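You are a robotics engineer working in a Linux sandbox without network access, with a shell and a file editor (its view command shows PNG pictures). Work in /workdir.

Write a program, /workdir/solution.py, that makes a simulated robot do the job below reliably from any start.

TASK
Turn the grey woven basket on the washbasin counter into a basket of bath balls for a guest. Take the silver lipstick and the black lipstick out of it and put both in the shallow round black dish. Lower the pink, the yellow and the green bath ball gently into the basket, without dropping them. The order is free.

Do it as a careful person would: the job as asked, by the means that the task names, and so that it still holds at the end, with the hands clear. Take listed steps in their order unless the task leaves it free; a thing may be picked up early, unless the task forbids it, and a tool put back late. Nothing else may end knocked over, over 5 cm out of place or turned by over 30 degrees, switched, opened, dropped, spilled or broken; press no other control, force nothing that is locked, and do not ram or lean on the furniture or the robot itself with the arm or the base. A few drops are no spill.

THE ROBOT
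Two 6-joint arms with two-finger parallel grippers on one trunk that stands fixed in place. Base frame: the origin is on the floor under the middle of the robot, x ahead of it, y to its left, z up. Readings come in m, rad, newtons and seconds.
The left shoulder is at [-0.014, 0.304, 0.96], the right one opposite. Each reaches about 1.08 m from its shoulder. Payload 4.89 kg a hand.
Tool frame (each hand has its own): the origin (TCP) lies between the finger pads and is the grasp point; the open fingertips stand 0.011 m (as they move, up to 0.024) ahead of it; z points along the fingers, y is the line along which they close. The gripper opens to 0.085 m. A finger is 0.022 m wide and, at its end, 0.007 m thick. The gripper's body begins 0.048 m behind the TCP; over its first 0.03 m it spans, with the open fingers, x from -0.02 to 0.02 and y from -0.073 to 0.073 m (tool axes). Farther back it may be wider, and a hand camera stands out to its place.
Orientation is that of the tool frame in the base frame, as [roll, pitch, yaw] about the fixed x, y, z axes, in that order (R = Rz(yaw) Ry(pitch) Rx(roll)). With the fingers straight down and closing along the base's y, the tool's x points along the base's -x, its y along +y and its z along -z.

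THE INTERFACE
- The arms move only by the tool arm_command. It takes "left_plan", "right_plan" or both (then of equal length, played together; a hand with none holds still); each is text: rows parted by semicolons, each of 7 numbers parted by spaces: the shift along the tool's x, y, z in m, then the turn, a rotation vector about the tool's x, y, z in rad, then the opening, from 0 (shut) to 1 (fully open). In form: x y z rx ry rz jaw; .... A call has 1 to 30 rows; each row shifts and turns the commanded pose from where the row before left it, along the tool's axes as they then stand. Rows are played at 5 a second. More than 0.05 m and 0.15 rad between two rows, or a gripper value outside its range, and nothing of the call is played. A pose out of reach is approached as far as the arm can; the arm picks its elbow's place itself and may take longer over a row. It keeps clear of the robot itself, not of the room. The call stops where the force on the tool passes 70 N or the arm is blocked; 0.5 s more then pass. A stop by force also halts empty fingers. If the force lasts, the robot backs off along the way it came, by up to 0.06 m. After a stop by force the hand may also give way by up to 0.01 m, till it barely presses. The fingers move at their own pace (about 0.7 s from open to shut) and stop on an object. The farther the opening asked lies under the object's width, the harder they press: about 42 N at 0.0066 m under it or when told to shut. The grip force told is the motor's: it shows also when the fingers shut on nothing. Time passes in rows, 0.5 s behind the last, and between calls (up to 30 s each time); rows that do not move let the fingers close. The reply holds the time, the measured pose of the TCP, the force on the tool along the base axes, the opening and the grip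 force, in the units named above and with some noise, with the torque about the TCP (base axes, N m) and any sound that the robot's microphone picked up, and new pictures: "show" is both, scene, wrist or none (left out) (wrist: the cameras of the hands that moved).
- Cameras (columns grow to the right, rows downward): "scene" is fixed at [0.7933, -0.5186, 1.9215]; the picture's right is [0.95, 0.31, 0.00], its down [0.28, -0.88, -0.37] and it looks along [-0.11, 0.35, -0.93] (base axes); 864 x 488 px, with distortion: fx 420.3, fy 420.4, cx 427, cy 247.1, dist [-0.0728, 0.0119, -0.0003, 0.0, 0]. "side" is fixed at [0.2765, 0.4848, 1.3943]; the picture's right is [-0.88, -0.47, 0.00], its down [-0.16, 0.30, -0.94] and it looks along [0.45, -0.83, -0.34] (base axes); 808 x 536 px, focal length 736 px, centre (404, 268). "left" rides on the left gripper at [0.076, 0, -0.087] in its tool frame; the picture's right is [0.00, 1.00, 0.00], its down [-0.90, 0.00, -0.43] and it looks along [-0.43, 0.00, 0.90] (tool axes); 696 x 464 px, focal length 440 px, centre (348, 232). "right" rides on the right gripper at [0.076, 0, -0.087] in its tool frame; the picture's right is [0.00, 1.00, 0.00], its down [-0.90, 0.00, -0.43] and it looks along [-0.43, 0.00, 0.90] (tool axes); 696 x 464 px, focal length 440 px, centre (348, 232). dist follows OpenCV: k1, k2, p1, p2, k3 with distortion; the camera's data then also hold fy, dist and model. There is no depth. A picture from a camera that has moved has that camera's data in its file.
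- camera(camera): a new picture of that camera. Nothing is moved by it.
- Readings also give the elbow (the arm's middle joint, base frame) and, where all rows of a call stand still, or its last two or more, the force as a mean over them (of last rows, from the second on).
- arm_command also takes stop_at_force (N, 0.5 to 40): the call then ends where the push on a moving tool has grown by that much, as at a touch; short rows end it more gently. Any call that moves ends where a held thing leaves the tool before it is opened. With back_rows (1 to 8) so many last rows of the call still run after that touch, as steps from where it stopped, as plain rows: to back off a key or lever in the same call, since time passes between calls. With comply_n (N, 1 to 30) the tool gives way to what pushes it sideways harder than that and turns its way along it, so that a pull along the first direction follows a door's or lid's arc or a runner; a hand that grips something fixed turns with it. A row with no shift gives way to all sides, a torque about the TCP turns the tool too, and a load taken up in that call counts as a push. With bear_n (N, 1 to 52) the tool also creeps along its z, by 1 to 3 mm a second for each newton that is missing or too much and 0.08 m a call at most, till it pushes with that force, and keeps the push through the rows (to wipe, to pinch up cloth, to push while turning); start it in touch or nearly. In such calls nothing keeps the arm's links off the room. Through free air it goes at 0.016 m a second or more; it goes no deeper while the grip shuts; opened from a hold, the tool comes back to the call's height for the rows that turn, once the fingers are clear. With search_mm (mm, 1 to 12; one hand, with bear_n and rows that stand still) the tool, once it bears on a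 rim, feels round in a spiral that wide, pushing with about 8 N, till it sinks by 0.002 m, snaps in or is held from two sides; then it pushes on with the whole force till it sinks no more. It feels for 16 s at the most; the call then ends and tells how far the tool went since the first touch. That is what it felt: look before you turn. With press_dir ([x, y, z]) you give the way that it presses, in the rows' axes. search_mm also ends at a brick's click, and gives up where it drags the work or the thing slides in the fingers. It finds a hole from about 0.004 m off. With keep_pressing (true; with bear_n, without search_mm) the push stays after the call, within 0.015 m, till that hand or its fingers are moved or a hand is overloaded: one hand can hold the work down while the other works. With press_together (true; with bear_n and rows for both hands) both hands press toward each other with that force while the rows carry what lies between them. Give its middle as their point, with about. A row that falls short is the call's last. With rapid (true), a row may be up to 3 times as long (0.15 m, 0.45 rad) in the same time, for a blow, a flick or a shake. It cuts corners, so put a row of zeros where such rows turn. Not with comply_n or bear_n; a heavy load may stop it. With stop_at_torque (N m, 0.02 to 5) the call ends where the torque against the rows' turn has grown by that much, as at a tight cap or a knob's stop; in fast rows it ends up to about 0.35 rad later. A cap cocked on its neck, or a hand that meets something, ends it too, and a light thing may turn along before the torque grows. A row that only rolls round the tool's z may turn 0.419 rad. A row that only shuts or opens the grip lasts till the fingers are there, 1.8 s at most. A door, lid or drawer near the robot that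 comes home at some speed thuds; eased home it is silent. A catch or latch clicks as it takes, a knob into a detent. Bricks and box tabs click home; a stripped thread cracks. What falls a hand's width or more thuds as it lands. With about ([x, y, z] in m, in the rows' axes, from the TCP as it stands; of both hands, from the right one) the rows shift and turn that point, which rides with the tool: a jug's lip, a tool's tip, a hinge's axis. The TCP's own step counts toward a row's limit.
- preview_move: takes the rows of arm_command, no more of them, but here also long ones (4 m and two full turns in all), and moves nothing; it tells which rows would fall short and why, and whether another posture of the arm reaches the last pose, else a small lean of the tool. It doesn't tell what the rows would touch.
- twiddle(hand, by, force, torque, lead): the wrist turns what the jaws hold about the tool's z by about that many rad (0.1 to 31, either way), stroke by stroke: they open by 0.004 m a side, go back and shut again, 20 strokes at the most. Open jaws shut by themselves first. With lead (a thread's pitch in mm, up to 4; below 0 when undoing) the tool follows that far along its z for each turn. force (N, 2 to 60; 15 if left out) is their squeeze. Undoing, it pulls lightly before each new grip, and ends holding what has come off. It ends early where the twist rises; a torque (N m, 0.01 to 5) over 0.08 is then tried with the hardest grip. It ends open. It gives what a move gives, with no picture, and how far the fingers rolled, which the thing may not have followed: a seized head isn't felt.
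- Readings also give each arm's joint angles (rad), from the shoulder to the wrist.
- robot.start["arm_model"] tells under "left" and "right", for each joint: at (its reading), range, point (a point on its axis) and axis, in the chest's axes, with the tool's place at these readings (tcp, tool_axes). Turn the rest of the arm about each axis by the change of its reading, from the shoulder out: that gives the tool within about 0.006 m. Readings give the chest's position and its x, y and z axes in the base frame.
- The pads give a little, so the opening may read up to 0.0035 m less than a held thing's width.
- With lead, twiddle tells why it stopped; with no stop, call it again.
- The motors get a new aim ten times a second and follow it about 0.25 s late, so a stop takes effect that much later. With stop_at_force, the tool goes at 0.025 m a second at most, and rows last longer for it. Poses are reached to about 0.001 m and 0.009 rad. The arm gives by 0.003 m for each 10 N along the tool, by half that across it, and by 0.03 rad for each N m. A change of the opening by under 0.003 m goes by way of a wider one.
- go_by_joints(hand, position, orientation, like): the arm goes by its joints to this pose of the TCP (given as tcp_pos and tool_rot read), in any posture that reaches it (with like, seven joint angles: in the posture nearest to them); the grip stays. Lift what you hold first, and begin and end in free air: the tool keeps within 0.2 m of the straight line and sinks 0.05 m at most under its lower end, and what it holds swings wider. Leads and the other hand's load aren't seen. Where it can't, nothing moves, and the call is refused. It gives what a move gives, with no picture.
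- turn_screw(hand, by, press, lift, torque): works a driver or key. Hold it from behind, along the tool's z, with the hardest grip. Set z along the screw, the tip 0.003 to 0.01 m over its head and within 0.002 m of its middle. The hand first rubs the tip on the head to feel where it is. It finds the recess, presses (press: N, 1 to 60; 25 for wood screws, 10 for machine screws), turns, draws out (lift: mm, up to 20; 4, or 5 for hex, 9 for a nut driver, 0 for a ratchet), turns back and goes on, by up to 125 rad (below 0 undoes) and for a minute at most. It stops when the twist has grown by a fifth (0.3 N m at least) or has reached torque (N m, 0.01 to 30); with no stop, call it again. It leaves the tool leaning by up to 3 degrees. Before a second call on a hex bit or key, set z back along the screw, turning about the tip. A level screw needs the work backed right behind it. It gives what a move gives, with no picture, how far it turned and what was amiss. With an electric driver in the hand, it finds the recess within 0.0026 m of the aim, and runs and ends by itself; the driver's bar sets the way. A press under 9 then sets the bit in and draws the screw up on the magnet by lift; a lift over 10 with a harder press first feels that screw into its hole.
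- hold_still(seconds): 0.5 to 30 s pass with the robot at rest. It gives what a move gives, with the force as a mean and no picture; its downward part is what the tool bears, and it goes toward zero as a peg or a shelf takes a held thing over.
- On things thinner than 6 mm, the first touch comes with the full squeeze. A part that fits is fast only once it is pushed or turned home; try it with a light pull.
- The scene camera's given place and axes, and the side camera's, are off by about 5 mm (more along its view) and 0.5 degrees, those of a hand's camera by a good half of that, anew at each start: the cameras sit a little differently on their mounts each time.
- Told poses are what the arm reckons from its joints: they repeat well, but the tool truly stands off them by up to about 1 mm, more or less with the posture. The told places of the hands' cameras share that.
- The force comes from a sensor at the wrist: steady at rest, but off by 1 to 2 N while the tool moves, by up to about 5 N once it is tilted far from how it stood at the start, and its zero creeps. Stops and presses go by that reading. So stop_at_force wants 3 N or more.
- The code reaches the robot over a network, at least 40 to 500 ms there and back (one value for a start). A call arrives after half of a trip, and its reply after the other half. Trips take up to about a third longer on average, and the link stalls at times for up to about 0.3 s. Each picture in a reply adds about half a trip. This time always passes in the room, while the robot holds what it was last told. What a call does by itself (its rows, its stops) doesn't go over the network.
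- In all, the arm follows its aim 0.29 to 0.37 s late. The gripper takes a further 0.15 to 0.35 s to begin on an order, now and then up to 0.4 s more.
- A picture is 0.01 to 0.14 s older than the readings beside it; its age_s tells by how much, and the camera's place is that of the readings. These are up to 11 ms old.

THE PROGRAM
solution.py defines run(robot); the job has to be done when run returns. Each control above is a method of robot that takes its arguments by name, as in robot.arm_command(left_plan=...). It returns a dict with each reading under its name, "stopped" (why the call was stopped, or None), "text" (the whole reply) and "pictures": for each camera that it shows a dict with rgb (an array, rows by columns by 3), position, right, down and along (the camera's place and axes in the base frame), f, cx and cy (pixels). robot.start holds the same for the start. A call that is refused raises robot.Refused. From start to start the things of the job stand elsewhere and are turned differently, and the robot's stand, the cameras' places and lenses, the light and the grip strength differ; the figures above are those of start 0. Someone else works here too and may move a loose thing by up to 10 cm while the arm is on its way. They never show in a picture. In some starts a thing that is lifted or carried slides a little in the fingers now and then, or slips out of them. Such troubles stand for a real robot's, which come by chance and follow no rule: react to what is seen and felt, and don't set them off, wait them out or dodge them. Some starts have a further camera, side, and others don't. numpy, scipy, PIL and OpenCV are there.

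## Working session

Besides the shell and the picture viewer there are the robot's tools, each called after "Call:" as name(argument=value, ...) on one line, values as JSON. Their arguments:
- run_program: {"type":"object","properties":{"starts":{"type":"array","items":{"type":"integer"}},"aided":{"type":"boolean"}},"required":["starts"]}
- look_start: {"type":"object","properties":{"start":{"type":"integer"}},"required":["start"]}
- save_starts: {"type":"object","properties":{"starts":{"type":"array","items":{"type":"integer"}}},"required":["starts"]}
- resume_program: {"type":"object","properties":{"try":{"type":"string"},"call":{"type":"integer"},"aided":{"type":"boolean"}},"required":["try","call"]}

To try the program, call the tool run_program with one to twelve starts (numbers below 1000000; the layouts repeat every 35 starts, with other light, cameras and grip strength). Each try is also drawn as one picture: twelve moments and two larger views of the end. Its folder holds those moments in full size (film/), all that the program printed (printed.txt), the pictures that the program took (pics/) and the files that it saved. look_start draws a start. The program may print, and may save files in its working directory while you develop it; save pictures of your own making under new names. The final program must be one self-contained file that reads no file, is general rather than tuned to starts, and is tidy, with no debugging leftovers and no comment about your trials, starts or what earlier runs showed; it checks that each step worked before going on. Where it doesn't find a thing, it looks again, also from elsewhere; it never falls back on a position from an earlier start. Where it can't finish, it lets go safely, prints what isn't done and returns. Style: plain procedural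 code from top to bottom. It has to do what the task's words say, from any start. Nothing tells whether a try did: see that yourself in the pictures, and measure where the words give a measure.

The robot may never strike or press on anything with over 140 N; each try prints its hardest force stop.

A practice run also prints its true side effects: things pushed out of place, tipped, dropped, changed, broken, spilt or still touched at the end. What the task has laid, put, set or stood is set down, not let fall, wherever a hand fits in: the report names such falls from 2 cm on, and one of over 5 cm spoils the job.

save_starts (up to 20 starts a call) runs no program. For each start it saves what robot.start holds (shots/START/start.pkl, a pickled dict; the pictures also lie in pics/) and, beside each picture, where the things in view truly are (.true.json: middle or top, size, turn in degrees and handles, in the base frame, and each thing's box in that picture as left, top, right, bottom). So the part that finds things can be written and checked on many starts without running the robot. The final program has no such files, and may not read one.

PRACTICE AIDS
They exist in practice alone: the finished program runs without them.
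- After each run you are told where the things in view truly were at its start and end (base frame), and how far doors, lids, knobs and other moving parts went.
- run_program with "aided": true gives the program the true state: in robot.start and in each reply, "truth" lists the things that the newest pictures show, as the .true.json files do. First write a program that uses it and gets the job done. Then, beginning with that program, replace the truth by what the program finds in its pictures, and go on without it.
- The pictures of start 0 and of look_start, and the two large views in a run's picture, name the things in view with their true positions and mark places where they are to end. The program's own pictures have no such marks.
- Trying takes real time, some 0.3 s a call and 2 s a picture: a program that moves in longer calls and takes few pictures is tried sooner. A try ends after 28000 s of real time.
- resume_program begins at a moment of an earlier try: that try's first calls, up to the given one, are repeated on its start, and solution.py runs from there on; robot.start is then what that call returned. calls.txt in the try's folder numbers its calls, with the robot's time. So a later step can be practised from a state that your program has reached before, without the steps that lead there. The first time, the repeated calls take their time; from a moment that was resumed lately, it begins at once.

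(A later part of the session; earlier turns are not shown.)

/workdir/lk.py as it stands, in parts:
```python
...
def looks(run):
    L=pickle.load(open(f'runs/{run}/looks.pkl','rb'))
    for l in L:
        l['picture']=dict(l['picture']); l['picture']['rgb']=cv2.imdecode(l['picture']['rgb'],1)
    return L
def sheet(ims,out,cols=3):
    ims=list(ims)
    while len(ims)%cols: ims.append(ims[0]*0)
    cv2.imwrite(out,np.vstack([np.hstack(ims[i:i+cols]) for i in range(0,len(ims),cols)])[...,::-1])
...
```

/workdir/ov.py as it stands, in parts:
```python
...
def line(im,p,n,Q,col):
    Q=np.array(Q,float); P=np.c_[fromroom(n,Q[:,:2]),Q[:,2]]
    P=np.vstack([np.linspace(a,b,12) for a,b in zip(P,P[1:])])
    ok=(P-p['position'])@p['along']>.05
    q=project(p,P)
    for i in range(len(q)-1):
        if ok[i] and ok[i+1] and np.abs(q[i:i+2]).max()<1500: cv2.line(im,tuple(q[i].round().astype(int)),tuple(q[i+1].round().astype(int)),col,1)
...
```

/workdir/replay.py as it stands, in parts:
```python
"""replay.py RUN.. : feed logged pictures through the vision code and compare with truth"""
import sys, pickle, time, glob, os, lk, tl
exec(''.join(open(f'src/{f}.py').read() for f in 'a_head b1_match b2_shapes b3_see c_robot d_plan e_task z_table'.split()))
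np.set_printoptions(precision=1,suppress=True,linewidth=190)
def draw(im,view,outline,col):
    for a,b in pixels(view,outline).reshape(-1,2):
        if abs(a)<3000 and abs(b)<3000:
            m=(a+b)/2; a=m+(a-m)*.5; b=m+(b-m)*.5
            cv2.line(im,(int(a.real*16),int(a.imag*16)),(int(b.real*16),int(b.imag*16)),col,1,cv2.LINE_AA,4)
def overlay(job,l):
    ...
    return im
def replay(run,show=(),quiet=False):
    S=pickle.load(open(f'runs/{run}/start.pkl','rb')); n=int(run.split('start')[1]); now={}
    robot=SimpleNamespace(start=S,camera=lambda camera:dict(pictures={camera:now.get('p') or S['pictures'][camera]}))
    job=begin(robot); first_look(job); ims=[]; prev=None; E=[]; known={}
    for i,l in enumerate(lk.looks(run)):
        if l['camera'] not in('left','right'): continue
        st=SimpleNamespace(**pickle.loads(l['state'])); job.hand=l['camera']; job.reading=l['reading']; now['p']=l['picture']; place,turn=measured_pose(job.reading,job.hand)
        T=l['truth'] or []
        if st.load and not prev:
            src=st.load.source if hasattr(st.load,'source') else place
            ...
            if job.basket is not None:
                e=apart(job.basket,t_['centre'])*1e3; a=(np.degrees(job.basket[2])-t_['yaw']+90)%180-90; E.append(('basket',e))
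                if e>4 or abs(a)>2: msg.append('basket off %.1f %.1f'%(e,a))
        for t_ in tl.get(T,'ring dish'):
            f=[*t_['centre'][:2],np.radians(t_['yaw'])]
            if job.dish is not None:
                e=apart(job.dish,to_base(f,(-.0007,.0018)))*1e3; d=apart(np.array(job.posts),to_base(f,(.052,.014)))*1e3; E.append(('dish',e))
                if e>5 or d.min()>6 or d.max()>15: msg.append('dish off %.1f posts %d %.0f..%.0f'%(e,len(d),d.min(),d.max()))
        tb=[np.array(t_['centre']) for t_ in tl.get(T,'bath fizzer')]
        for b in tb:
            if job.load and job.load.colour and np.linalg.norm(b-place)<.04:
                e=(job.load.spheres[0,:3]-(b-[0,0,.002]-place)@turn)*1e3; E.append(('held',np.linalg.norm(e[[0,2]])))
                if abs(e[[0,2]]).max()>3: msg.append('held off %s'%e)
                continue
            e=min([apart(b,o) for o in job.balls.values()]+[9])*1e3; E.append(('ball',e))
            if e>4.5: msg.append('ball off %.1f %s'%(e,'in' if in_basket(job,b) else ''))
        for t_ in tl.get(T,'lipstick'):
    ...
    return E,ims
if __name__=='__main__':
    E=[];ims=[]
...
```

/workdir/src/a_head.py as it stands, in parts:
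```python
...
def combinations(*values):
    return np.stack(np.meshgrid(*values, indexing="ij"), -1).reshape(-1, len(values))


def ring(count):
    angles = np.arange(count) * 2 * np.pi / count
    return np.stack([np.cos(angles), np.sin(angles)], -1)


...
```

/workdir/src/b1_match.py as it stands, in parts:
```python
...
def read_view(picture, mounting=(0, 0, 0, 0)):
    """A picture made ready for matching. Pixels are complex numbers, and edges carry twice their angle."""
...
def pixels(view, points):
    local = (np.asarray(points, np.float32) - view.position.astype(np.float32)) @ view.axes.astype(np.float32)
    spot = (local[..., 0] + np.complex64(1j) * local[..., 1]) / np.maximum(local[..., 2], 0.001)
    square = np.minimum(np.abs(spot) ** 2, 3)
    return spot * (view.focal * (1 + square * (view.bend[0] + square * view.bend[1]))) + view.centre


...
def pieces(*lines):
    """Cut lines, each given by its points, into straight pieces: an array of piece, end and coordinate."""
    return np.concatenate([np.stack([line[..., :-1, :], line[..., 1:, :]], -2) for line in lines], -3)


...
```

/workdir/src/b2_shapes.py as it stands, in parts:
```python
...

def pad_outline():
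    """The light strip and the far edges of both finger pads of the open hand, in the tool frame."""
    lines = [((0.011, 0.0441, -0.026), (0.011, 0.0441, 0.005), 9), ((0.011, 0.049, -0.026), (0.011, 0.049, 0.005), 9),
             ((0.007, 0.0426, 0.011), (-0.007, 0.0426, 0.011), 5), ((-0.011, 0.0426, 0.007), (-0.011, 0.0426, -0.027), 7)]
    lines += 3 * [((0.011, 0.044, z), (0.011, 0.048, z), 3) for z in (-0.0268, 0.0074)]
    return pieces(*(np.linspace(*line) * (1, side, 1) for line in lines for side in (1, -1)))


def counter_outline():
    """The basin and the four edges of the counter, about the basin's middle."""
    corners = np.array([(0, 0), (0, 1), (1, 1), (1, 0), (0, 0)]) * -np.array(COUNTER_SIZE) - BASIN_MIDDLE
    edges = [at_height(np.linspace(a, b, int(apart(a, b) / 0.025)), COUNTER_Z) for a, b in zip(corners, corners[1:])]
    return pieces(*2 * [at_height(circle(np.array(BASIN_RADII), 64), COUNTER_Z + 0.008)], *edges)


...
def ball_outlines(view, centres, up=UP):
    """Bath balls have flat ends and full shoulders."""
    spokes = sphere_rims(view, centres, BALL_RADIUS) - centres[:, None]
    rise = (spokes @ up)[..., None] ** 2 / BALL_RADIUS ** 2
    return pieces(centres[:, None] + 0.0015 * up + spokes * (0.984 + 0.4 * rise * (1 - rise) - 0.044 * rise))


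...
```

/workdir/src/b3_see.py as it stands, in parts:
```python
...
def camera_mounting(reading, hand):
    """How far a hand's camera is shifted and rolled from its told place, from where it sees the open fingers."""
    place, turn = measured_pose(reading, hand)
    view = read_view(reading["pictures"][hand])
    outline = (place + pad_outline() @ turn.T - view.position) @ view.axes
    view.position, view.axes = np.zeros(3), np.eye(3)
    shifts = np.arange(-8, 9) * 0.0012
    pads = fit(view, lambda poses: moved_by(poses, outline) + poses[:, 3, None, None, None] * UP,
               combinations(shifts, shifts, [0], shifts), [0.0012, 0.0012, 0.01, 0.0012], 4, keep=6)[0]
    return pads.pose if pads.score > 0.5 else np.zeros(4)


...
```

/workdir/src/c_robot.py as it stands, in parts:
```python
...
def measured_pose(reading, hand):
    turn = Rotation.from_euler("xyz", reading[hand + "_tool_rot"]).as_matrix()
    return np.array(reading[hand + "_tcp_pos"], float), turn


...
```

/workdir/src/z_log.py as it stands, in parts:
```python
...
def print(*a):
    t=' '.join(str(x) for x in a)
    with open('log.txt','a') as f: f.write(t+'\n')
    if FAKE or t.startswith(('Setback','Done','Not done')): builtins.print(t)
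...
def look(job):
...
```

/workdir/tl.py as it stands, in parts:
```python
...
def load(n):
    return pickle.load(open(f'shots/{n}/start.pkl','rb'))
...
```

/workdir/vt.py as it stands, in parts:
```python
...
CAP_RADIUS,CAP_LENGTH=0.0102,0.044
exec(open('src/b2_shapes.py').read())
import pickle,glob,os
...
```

```bash
cd /workdir; for r in 0 1 2; do echo "--- $r"; grep -E "saw|==|Setback|basket_place" runs/011_start$r/log.txt | cut -c1-110; done
```

```text
--- 0
== survey
    saw[1] s 2 di 1 s 0 b 3 bk 1 b 4 b 6 s 2 s 0 posts 83   1.1s
    saw[2] s 2 di 2 s 0 b 3 bk 1 b 4 b 6 s 2 s 0 posts 2   0.3s
== pick_up plan_stick
    saw[3] s 2 di 2 s 0 b 3 bk 1 b 4 b 6 s 2 s 0 posts 2   0.3s
== put_stick
    saw[4] di 2 s 1 b 3 bk 1 b 4 b 6 s 1 posts 6   0.3s
    saw[5] di 3 s 1 b 3 bk 1 b 4 b 6 posts 2   0.3s
    saw[6] s 1 di 1 s 1 b 3 bk 1 b 4 b 6 s 1 s 1 posts 1   0.3s
== pick_up plan_stick
    saw[7] s 1 di 1 s 1 b 3 bk 1 b 4 b 2 s 1 s 1 posts 1   0.3s
== put_stick
    saw[8] s 1 di 2 b 3 bk 1 b 4 b 2 s 1 posts 3   0.3s
    saw[9] s 1 di 2 b 3 bk 1 b 4 b 2 posts 2   0.3s
    saw[10] s 1 di 2 s 2 b 3 bk 1 b 4 b 2 s 2 s 1 posts 2   0.3s
== pick_up plan_ball
    basket_place right [ 0.8192 -0.3118  0.8932] lean 0 cost 0.44 lift 0.0  1.9s
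    saw[11] s 1 di 2 s 2 b 4 bk 1 b 3 b 3 s 1 s 2 posts 2   0.3s
    basket_place right [ 0.8192 -0.3118  0.8932] lean 0 cost 0.43 lift 0.0  0.3s
== put_ball
    basket_place right [ 0.8192 -0.3118  0.8932] lean 0 cost 0.43 lift 0.0  0.4s
    saw[12] s 1 di 2 s 2 b 4 bk 1 b 3 s 1 s 2 posts 2   0.3s
    basket_place right [ 0.8191 -0.3113  0.8944] lean 0 cost 0.03 lift 0.0  0.5s
    saw[13] s 1 di 2 s 2 b 4 bk 1 b 1 b 2 s 1 s 2 posts 2   0.3s
== make_room 
    saw[14] s 1 di 2 s 2 b 4 bk 1 b 2 b 1 s 1 s 2 posts 2   0.3s
    saw[15] s 1 di 1 s 1 b 4 bk 1 b 1 b 2 s 1 s 1 posts 2   0.3s
== make_room 
    saw[16] s 1 di 1 s 1 b 4 bk 1 b 2 b 1 s 1 s 1 posts 2   0.3s
    saw[17] s 1 di 1 s 1 b 4 bk 1 b 3 b 1 s 1 s 1 posts 2   0.3s
== pick_up plan_ball
    basket_place right [ 0.8162 -0.3299  0.8988] lean 18 cost 8.73 lift 6.5  0.3s
    saw[18] s 1 di 1 s 1 b 4 bk 1 b 5 b 2 s 1 s 1 posts 2   0.3s
    basket_place right [ 0.8148 -0.3314  0.9003] lean 18 cost 9.27 lift 8.0  0.5s
== put_ball
    basket_place right [ 0.8148 -0.3314  0.9003] lean 18 cost 8.72 lift 8.0  0.5s
    saw[19] s 1 di 1 s 1 b 4 bk 2 b 3 s 1 s 1 posts 2   0.3s
    basket_place right [ 0.8164 -0.3334  0.9002] lean 18 cost 7.15 lift 8.5  0.4s
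    saw[20] s 1 di 2 s 1 b 4 bk 1 b 3 b 2 s 1 s 1 posts 2   0.3s
== pick_up plan_ball
    basket_place right [ 0.8087 -0.2918  0.9083] lean 6 cost 7.13 lift 15.2  0.3s
    saw[21] s 1 di 2 s 1 b 3 bk 1 b 3 b 2 s 1 s 1 posts 2   0.3s
    basket_place right [ 0.8098 -0.2929  0.9083] lean 6 cost 7.18 lift 15.2  0.3s
== put_ball
    basket_place right [ 0.8127 -0.2915  0.9077] lean 13 cost 7.17 lift 15.0  0.5s
    saw[22] s 1 di 2 s 1 bk 2 b 3 b 2 s 1 s 1 posts 2   0.3s
    basket_place right [ 0.8129 -0.2869  0.9076] lean 13 cost 9.10 lift 17.2  0.4s
== recover 
Setback: the ball could not be lowered nearer than 17 mm to the basket's floor
== survey
    saw[23] s 1 di 1 s 1 bk 1 b 2 b 2 s 1 s 1 posts 2   0.3s
== put_ball
    basket_place right [ 0.8083 -0.282   0.9049] lean 12 cost 7.92 lift 15.5  0.4s
    saw[24] s 1 di 1 s 1 bk 1 b 3 b 1 s 1 s 1 posts 2   0.3s
    basket_place right [ 0.8078 -0.2814  0.9051] lean 12 cost 7.51 lift 15.5  0.4s
    saw[25] s 1 di 1 s 1 b 3 bk 2 b 2 b 1 s 1 s 1 posts 2   0.3s
== survey
    saw[26] s 1 di 3 s 1 b 3 bk 2 b 3 b 3 s 1 s 1 posts 2   0.3s
--- 1
== survey
    saw[1] s 1 di 4 s 1 b 81 bk 2 b 1 b 5 s 1 s 1 posts 6 MISSING ['pink bath ball']  1.1s
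    saw[2] s 0 di 2 s 1 b 81 bk 2 b 1 b 5 s 0 posts 7 MISSING ['pink bath ball']  0.3s
    saw[3] s 1 di 4 s 1 b 81 bk 2 b 1 b 5 s 1 s 1 posts 2 MISSING ['pink bath ball']  0.3s
    saw[4] s 1 di 4 s 1 b 2 bk 2 b 3 b 3 s 1 s 1 posts 2   0.3s
== pick_up plan_stick
    saw[5] s 1 di 4 s 1 b 2 bk 2 b 3 b 3 s 1 s 1 posts 2   0.3s
== put_stick
    saw[6] di 1 s 1 b 2 bk 2 b 3 b 3 s 1 posts 2   0.3s
    saw[7] di 2 s 1 b 2 bk 2 b 3 b 3 s 1 posts 2   0.3s
    saw[8] s 1 di 2 s 1 b 2 bk 2 b 3 b 3 s 1 s 1 posts 2   0.3s
== pick_up plan_stick
    saw[9] s 2 di 2 b 2 bk 2 b 2 b 3 s 1 s 2 posts 2   0.4s
== put_stick
    saw[10] s 1 di 3 b 2 bk 2 b 2 b 3 s 1 posts 2   0.3s
    saw[11] s 2 di 3 b 2 bk 2 b 2 b 3 posts 2   0.3s
    saw[12] s 1 di 3 s 1 b 2 bk 2 b 2 b 3 s 1 s 1 posts 2   0.3s
== pick_up plan_ball
    basket_place right [ 0.795  -0.3005  0.8932] lean 0 cost 0.43 lift 0.0  1.7s
    saw[13] s 1 di 3 b 2 bk 2 b 2 b 1 s 1 s 1 posts 2   0.4s
    basket_place right [ 0.795  -0.3005  0.8932] lean 0 cost 0.44 lift 0.0  0.4s
== put_ball
    basket_place right [ 0.795  -0.3005  0.8932] lean 0 cost 0.44 lift 0.0  0.5s
    saw[14] s 1 di 3 s 1 b 2 bk 0 b 2 s 1 s 1 posts 2   0.3s
    basket_place right [ 0.7951 -0.2988  0.8925] lean 0 cost 0.07 lift 1.2  0.4s
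    saw[15] s 3 di 4 s 3 b 2 bk 2 b 2 b 1 s 3 s 3 posts 2   0.3s
== make_room 
    saw[16] s 3 di 4 s 3 b 2 bk 2 b 2 b 2 s 3 s 3 posts 2   0.3s
    saw[17] s 3 di 4 s 3 b 2 bk 2 b 2 b 2 s 3 s 3 posts 2   0.3s
    saw[18] s 2 di 3 s 2 b 2 bk 2 b 2 b 1 s 2 s 2 posts 2   0.3s
== make_room 
    saw[19] s 2 di 3 s 2 b 2 bk 2 b 2 b 2 s 2 s 2 posts 2   0.3s
    saw[20] s 2 di 3 s 2 b 2 bk 2 b 2 b 0 s 2 s 2 posts 2   0.3s
== pick_up plan_ball
    basket_place right [ 0.7968 -0.3152  0.8988] lean 18 cost 8.74 lift 6.5  0.3s
    saw[21] s 2 di 3 b 2 bk 2 b 2 b 0 s 2 s 2 posts 2   0.3s
    basket_place right [ 0.7968 -0.3152  0.8988] lean 18 cost 8.67 lift 6.5  0.4s
== put_ball
    basket_place right [ 0.7968 -0.3152  0.8988] lean 18 cost 8.11 lift 6.5  0.4s
    saw[22] s 2 di 3 b 2 bk 5 b 2 s 2 s 2 posts 2   0.3s
    basket_place right [ 0.7946 -0.3242  0.9003] lean 18 cost 7.20 lift 9.0  0.4s
    saw[23] s 3 di 3 s 2 b 3 bk 2 b 2 b 2 s 3 s 2 posts 2   0.3s
== pick_up plan_ball
    basket_place right [ 0.7839 -0.2788  0.9063] lean 12 cost 5.99 lift 13.5  0.3s
    saw[24] s 3 di 3 b 2 bk 2 b 2 b 2 s 3 s 2 posts 2   0.3s
    basket_place right [ 0.7839 -0.2788  0.9063] lean 12 cost 5.97 lift 13.5  0.4s
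== put_ball
    basket_place right [ 0.7839 -0.2788  0.9063] lean 12 cost 6.79 lift 13.5  0.4s
    saw[25] s 4 di 3 s 2 bk 0 b 1 b 2 s 4 s 2 posts 2   0.3s
    basket_place right [ 0.7858 -0.2805  0.9049] lean 12 cost 7.50 lift 15.0  0.3s
    saw[26] s 2 di 3 s 2 b 1 bk 2 b 1 b 1 s 2 s 2 posts 2   0.3s
== survey
    saw[27] s 3 di 3 s 3 b 3 bk 1 b 2 b 1 s 3 s 3 posts 2   0.3s
--- 2
== survey
    saw[1] s 4 s 50 b 7 bk 3 b 7 b 3 s 4 s 50 posts 0 MISSING ['dish', 'lipstick']  1.1s
    saw[2] s 4 s 4 b 7 bk 3 b 7 b 4 s 4 s 4 posts 0 MISSING ['dish']  0.5s
    saw[3] s 3 di 6 s 4 b 7 bk 6 b 7 b 4 s 4 s 3 posts 1   0.3s
== pick_up plan_stick
    saw[4] s 3 di 6 s 3 b 7 bk 2 b 7 b 4 s 3 s 3 posts 1   0.3s
== put_stick
    saw[5] di 3 s 3 b 7 bk 2 b 7 b 4 s 3 posts 2   0.3s
    saw[6] di 2 s 3 b 7 bk 2 b 7 b 4 s 3 posts 2   0.3s
    saw[7] s 1 di 3 s 3 b 7 bk 2 b 7 b 4 s 1 s 3 posts 2   0.3s
== pick_up plan_stick
    saw[8] s 1 di 3 s 1 b 7 bk 2 b 7 b 4 s 1 s 1 posts 2   0.3s
== put_stick
    saw[9] s 2 di 5 b 7 bk 2 b 7 b 4 s 2 posts 2   0.3s
    saw[10] s 1 di 5 b 7 bk 2 b 7 b 4 posts 2   0.3s
    saw[11] s 2 di 4 s 2 b 7 bk 2 b 7 b 4 s 2 s 2 posts 1   0.3s
== pick_up plan_ball
    basket_place right [ 0.7916 -0.3188  0.8932] lean 0 cost 0.44 lift 0.0  1.9s
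    saw[12] s 2 di 4 s 2 b 7 bk 2 b 7 b 2 s 2 s 2 posts 1   0.3s
    basket_place right [ 0.7916 -0.3188  0.8932] lean 0 cost 0.44 lift 0.0  0.5s
== put_ball
    basket_place right [ 0.7916 -0.3188  0.8932] lean 0 cost 0.44 lift 0.0  0.5s
    saw[13] s 2 di 4 s 2 b 7 bk 2 b 1 s 2 s 2 posts 1   0.3s
    basket_place right [ 0.7946 -0.3176  0.895 ] lean 0 cost 0.03 lift 0.0  0.5s
    saw[14] s 2 di 4 s 2 b 7 bk 2 b 1 b 2 s 2 s 2 posts 1   0.3s
== make_room 
    saw[15] s 2 di 4 s 2 b 7 bk 2 b 1 b 1 s 2 s 2 posts 1   0.3s
    saw[16] s 3 di 6 s 2 b 7 bk 2 b 2 b 1 s 2 s 3 posts 1   0.3s
== make_room 
    saw[17] s 3 di 6 s 2 b 7 bk 4 b 2 b 3 s 3 s 2 posts 1   0.3s
    saw[18] s 3 di 6 s 2 b 9 bk 3 b 7 b 5 s 2 s 3 posts 1   0.3s
== pick_up plan_ball
    basket_place right [ 0.7885 -0.3026  0.8988] lean 18 cost 8.67 lift 6.5  0.3s
    saw[19] s 3 di 6 s 2 b 7 bk 3 b 9 b 5 s 3 s 2 posts 1   0.3s
    basket_place right [ 0.7885 -0.3026  0.8988] lean 18 cost 8.68 lift 6.5  0.5s
== put_ball
    basket_place right [ 0.7885 -0.3026  0.8988] lean 18 cost 9.57 lift 6.5  0.4s
    saw[20] s 3 di 6 s 2 bk 2 b 9 b 3 s 3 s 2 posts 1   0.3s
    basket_place right [ 0.7864 -0.3032  0.9049] lean 18 cost 7.69 lift 11.0  0.5s
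    saw[21] s 3 di 6 s 4 b 4 bk 3 b 9 b 3 s 3 s 4 posts 1   0.3s
== pick_up plan_ball
    basket_place right [ 0.7917 -0.3455  0.9048] lean 12 cost 4.87 lift 12.0  0.3s
    saw[22] s 3 di 6 s 4 b 4 bk 3 b 5 b 3 s 3 s 4 posts 1   0.3s
    basket_place right [ 0.7917 -0.3455  0.9048] lean 12 cost 4.83 lift 12.0  0.5s
== recover 
Setback: the fingers met something on the way down
== survey
    saw[23] s 6 di 6 s 4 b 4 bk 4 b 6 b 4 s 6 s 4 posts 1   0.3s
== pick_up plan_ball
    basket_place right [ 0.7893 -0.345   0.9048] lean 12 cost 4.91 lift 12.0  0.3s
    saw[24] s 6 di 6 s 4 b 4 bk 4 b 5 b 4 s 6 s 4 posts 1   0.3s
    basket_place right [ 0.7893 -0.345   0.9048] lean 12 cost 4.82 lift 12.0  0.5s
== put_ball
    basket_place right [ 0.7893 -0.345   0.9048] lean 12 cost 5.34 lift 12.0  0.5s
    saw[25] s 6 di 4 s 5 b 4 bk 3 b 4 s 6 s 5 posts 1   0.3s
    basket_place right [ 0.7862 -0.3383  0.9068] lean 6 cost 4.33 lift 10.5  0.5s
    saw[26] s 6 di 4 s 5 b 5 bk 3 b 3 b 5 s 6 s 5 posts 1   0.3s
== survey
    saw[27] s 3 di 5 s 5 b 3 bk 2 b 3 b 2 s 3 s 5 posts 1   0.3s
```

View /workdir/runs/011_start0/film.png

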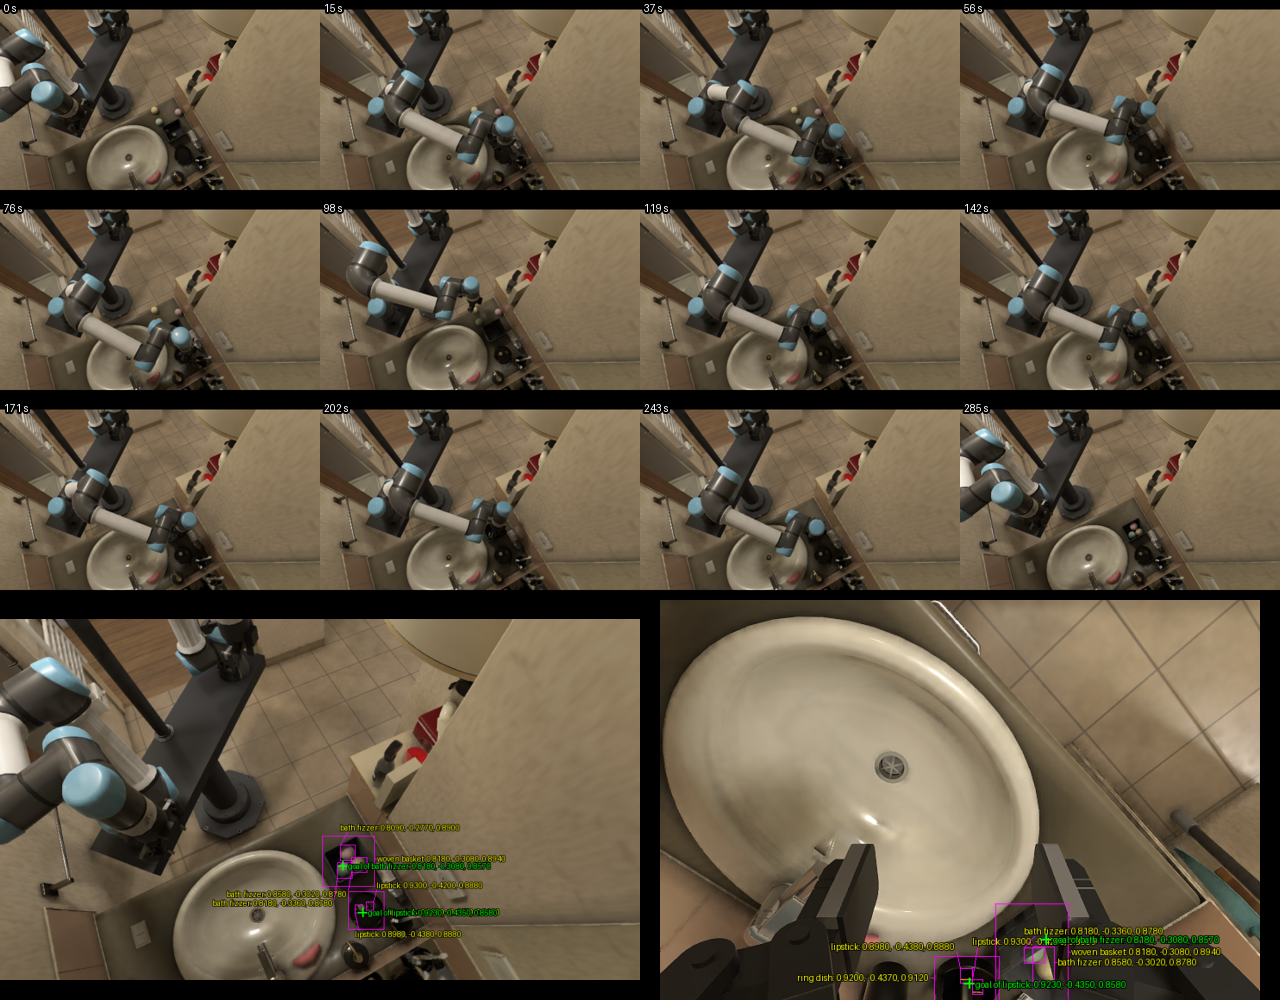

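```bash
cd /workdir; cat lk.py; cat > rp.py <<'EOF'
"""rp.py RUN:i:j.. : redo single logged looks from their logged state; overlay -> v/p.png (truth balls in white)"""
import sys, pickle, time, glob, os, lk, tl
exec(''.join(open(f'src/{f}.py').read() for f in 'a_head b1_match b2_shapes b3_see c_robot d_plan e_task'.split()))
np.set_printoptions(precision=1,suppress=True,linewidth=190)
src=open('replay.py').read(); exec(src[src.index('def draw'):src.index('def replay')])
def redo(l):
    job=SimpleNamespace(**pickle.loads(l['state'])); job.reading=l['reading']
    job.robot=SimpleNamespace(camera=lambda camera:dict(pictures={camera:l['picture']}))
    for k,v in DEFAULTS.items():
        if not hasattr(job,k): setattr(job,k,v)
    look(job); return job
DEFAULTS={}
if __name__=='__main__':
    ims=[]
    for a in sys.argv[1:]:
        run,*show=a.split(':'); L=lk.looks(os.path.basename(run))
        for i in map(int,show):
            l=L[i]; job=redo(l); im=overlay(job,l); v=read_view(l['picture'],job.mountings[l['camera']])
            for t in tl.get(l['truth'] or [],'bath fizzer'): draw(im,v,ball_outlines(v,np.array(t['centre'])[None]-[0,0,.0015]),(255,255,255))
            cv2.putText(im,'%s %d'%(run,i),(4,16),0,.5,(255,255,0),1); ims.append(im)
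    lk.sheet(ims,'v/p.png',2)
EOF
python rp.py 011_start2:1:18:20:22
```

```text
import pickle, numpy as np, cv2, sys, glob, tl
def looks(run):
    L=pickle.load(open(f'runs/{run}/looks.pkl','rb'))
    for l in L:
        l['picture']=dict(l['picture']); l['picture']['rgb']=cv2.imdecode(l['picture']['rgb'],1)
    return L
def sheet(ims,out,cols=3):
    ims=list(ims)
    while len(ims)%cols: ims.append(ims[0]*0)
    cv2.imwrite(out,np.vstack([np.hstack(ims[i:i+cols]) for i in range(0,len(ims),cols)])[...,::-1])
if __name__=='__main__':
    L=looks(sys.argv[1]); sel=[int(a) for a in sys.argv[3:]] or range(len(L)); sc=float(sys.argv[2]); ims=[]
    for i in sel:
        im=cv2.resize(tl.gam(L[i]['picture']['rgb'],0.65),None,fx=sc,fy=sc,interpolation=cv2.INTER_AREA); cv2.putText(im,str(i),(4,16),0,0.6,(255,255,0),2); ims.append(im)
    sheet(ims,'v/lk.png',max(1,int(1450/(696*sc))))
    print(len(L))
```

View /workdir/v/p.png

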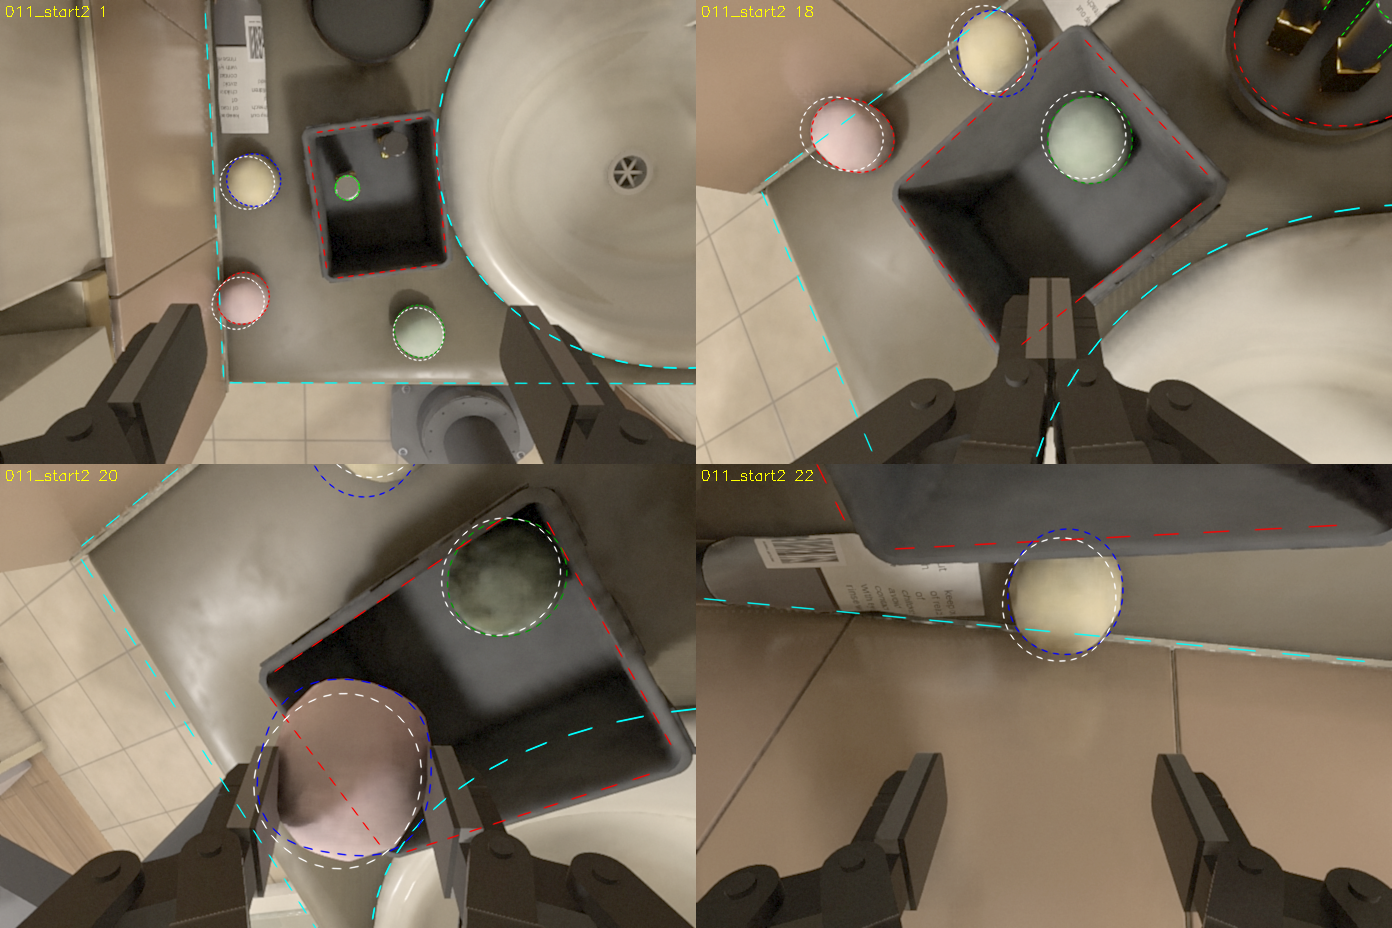

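```bash
cd /workdir; cat > t_cal.py <<'EOF'
import sys, pickle, lk, tl
exec(''.join(open(f'src/{f}.py').read() for f in 'a_head b1_match b2_shapes b3_see c_robot d_plan e_task'.split()))
np.set_printoptions(precision=1,suppress=True,linewidth=190)
src=open('replay.py').read(); exec(src[src.index('def draw'):src.index('def replay')])
ims=[]
for run in sys.argv[1:]:
    S=pickle.load(open(f'runs/{run}/start.pkl','rb')); m=camera_mounting(S,'right'); print(run,m*1e3)
    v=read_view(S['pictures']['right'],m); place,turn=measured_pose(S,'right'); im=tl.gam(S['pictures']['right']['rgb'],.6).copy()
    draw(im,v,place+pad_outline()@turn.T,(255,0,0)); ims.append(cv2.resize(im[280:],None,fx=2,fy=2,interpolation=cv2.INTER_CUBIC))
lk.sheet(ims,'v/p.png',1)
EOF
python t_cal.py 011_start2 011_start1 011_start0; grep -A12 -n "saw\[22\]" runs/011_start2/log.txt | cut -c1-220
```

```text
011_start2 [ 0.   1.1 -8.8  2.7]
011_start1 [-0.1 -1.9  7.5  4. ]
011_start0 [-2.1 -0.6  2.5  2.2]
168:    saw[22] s 3 di 6 s 4 b 4 bk 3 b 5 b 3 s 3 s 4 posts 1   0.3s
169-    basket_place right [ 0.7917 -0.3455  0.9048] lean 12 cost 4.83 lift 12.0  0.5s
170-    plan_ball right [ 0.872  -0.2484  0.8875] lean 25 cost 1.42   0.5s
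171-#113 t216.3 cpu24 arm r [0.8723, -0.2487, 0.983] [-171.0, 24.0, -132.0] F [-1.3, -1.3, 0.2] w 0.0624 
172-#114 t221.0 cpu24 arm r [0.8721, -0.248, 0.898] [-171.0, 24.0, -131.0] F [-1.2, -1.6, 0.1] w 0.0624 ['stopped in row 19 (right hand): the force on the tool changed by as much as was asked; the commanded pose now ']
173-== recover 
174-Setback: the fingers met something on the way down
175-#115 t222.6 cpu24 hold r [0.8721, -0.248, 0.8982] [-171.0, 24.0, -131.0] F [-1.3, -1.3, -0.1] w 0.0624 
176-#116 t224.1 cpu24 arm r [0.8722, -0.248, 0.9288] [-171.0, 24.0, -131.0] F [-1.0, -1.0, 0.3] w 0.0624 
177-#117 t225.4 cpu24 arm r [0.872, -0.2482, 0.9836] [-171.0, 24.0, -131.0] F [-1.1, -1.3, -0.1] w 0.0624 
178-== survey
179-#118 t228.8 cpu24 arm r [0.8089, -0.3055, 1.1846] [180.0, -15.0, -60.0] F [0.4, 0.0, -0.2] w 0.0624 
180-#119 camera right
```

View /workdir/v/p.png

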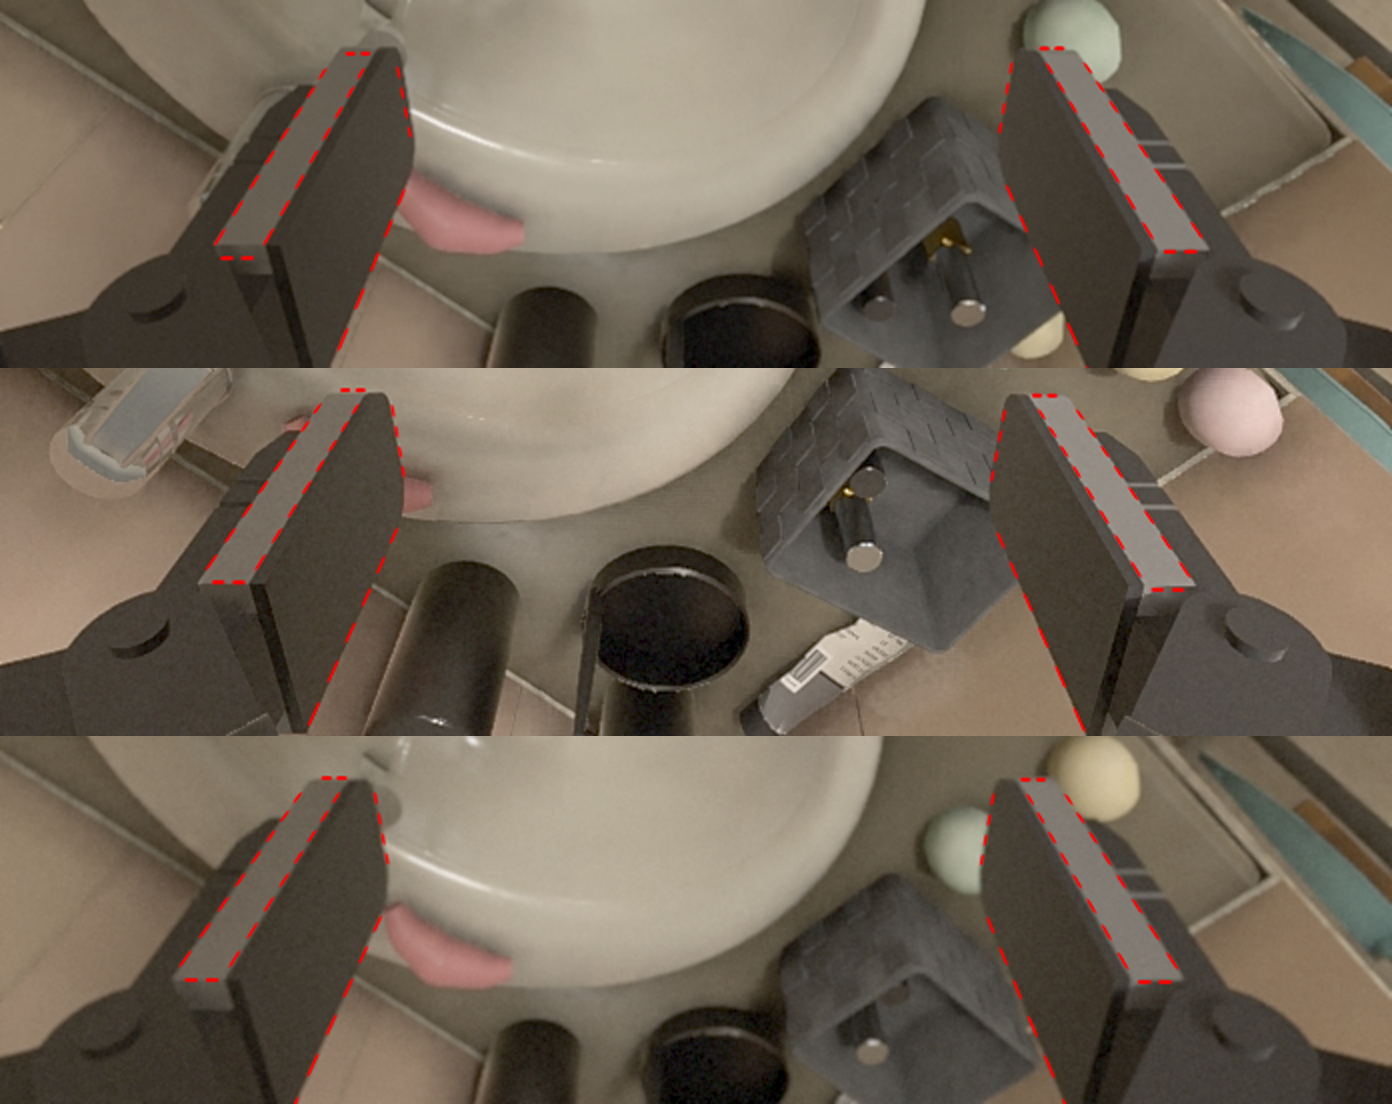

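```bash
cd /workdir; cat > t_cal2.py <<'EOF'
import sys, pickle, lk, tl
exec(''.join(open(f'src/{f}.py').read() for f in 'a_head b1_match b2_shapes b3_see c_robot d_plan e_task'.split()))
np.set_printoptions(precision=1,suppress=True,linewidth=190)
src=open('replay.py').read(); exec(src[src.index('def draw'):src.index('def replay')])
ims=[]; M=[]; acc=[]
for n in range(35):
    S=tl.load(n)
    for hand in ('right','left'):
        m=camera_mounting(S,hand); M.append(m*1e3)
        v=read_view(S['pictures'][hand],m); place,turn=measured_pose(S,hand)
        # rectify onto the plane x=0.011 of the tool
        y,z=np.meshgrid(np.arange(0.036,0.064,0.0001),np.arange(0.02,-0.045,-0.0001))
        both=[]
        for s in (-1,1):
            p=pixels(v,place+np.dstack([0*y+.011,s*y,z])@turn.T)
            im=cv2.remap(S['pictures'][hand]['rgb'],p.real.astype(np.float32),p.imag.astype(np.float32),cv2.INTER_CUBIC).astype(float)
            both.append(im)
        acc.append(np.hstack(both))
M=np.array(M); print(M.mean(0),M.std(0),np.abs(M).max(0),(M==0).all(1).sum())
mean=np.mean(acc,0); out=np.hstack([tl.gam(x.clip(0,255).astype(np.uint8),.6) for x in (mean,acc[4])]).copy()
for k in range(-40,21,5):
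    r=int((0.02-k/1e3)/.0001); cv2.line(out,(0,r),(12,r),(255,0,0)); cv2.putText(out,str(k),(14,r+4),0,.4,(255,255,0))
for k in range(40,64,2):
    c=int((k/1e3-.036)/.0001); cv2.line(out,(c,0),(c,8 if k%10 else 20),(255,0,0)); cv2.line(out,(c+280,0),(c+280,8 if k%10 else 20),(255,0,0))
cv2.imwrite('v/p.png',out[...,::-1])
EOF
time python t_cal2.py
```

```text
[-0.3 -0.6  0.6 -0.3] [2.  1.6 5.  3.4] [ 4.8  4.8 12.5  9.1] 0
real	0m15.821s
user	0m15.088s
sys	0m1.189s
```

View /workdir/v/p.png

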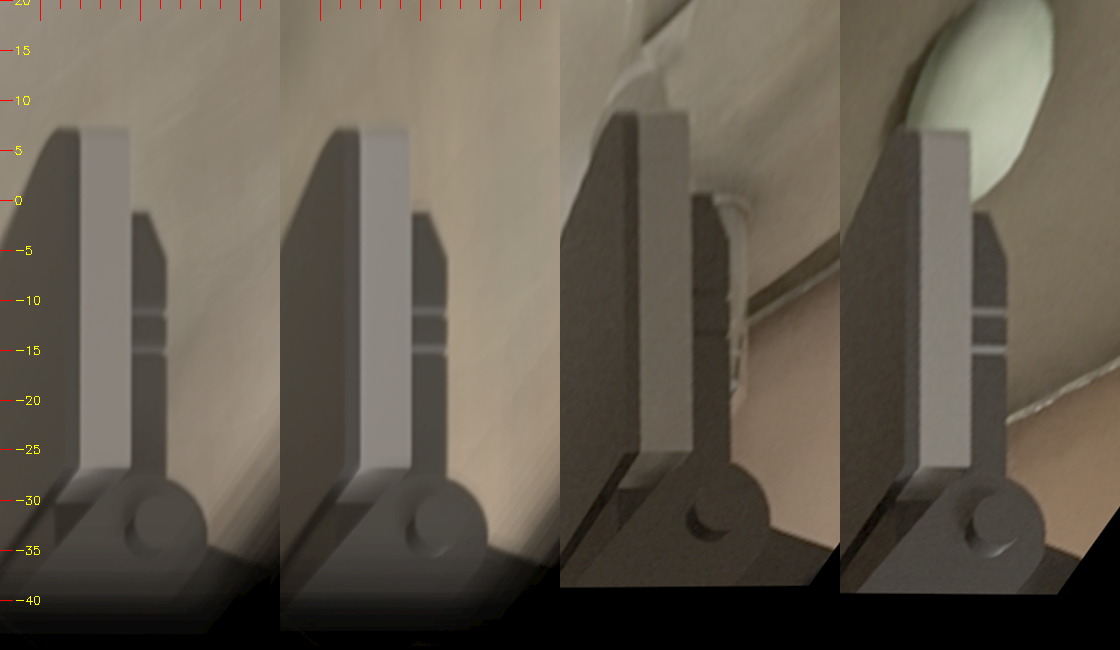

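```bash
cd /workdir; python - <<'EOF'
s=open('src/b2_shapes.py').read()
a=s.index('def pad_outline'); b=s.index('def counter_outline')
s=s[:a]+'''def pad_outline():
    """The edges of the open hand's fingers that its camera sees, in the tool frame."""
    lines = [((11, 44.1, -26), (11, 44.1, 5), 9), ((11, 49, -26), (11, 49, 5), 9), ((11, 52.6, -26), (11, 52.6, -7), 6),
             ((7, 42.6, 11), (-7, 42.6, 11), 5), ((-11, 42.6, 7), (-11, 42.6, -27), 7)]
    lines += 3 * [((11, 44, -26.8), (11, 48, -26.8), 3), ((11, 42, 7.3), (11, 48, 7.3), 4),
                  ((11, 49.3, -1.2), (11, 50.8, -1.2), 2), ((11, 42, -30.2), (11, 44.5, -30.2), 2)]
    lines = [np.linspace(*line) for line in lines] + 2 * [np.c_[np.full(5, 11), (50.8, -33.7) + 5.9 * ring(20)[:5]]]
    return pieces(*(line * (1, side, 1) / 1000 for line in lines for side in (1, -1)))


'''+s[b:]
open('src/b2_shapes.py','w').write(s)
s=open('src/b3_see.py').read()
s=s.replace("combinations(shifts, shifts, [0], shifts), [0.0012, 0.0012, 0.01, 0.0012], 4, keep=6)[0]","combinations(shifts, shifts, [-0.008, 0, 0.008], shifts), [0.0012, 0.0012, 0.006, 0.0012], 4, keep=8)[0]")
s=s.replace("    return pads.pose if pads.score > 0.5","    SC.append(pads.score)\n    return pads.pose if pads.score > 0.5")
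open('src/b3_see.py','w').write(s)
EOF
sed -i 's/^ims=\[\]; M=\[\]; acc=\[\]/ims=[]; M=[]; acc=[]; SC=[]/' t_cal2.py; echo "print(np.sort(SC).round(2)*100)" >> t_cal2.py; time python t_cal2.py;  sed -i '/SC.append/d' src/b3_see.py
```

```text
[-0.3 -0.6  0.4 -0.2] [2.  1.6 4.1 3.3] [ 5.1  4.8 11.8  9.1] 0
[67. 68. 69. 69. 69. 72. 72. 72. 73. 73. 73. 73. 73. 74. 74. 74. 75. 75. 75. 75. 75. 76. 76. 76. 76. 76. 76. 77. 77. 77. 77. 77. 78. 78. 78. 78. 78. 78. 78. 78. 78. 78. 78. 78. 79. 79. 79.
 79. 79. 79. 79. 79. 79. 79. 80. 80. 80. 80. 80. 80. 80. 80. 81. 81. 82. 82. 83. 83. 84. 84.]
real	0m29.489s
user	0m28.183s
sys	0m1.788s
```

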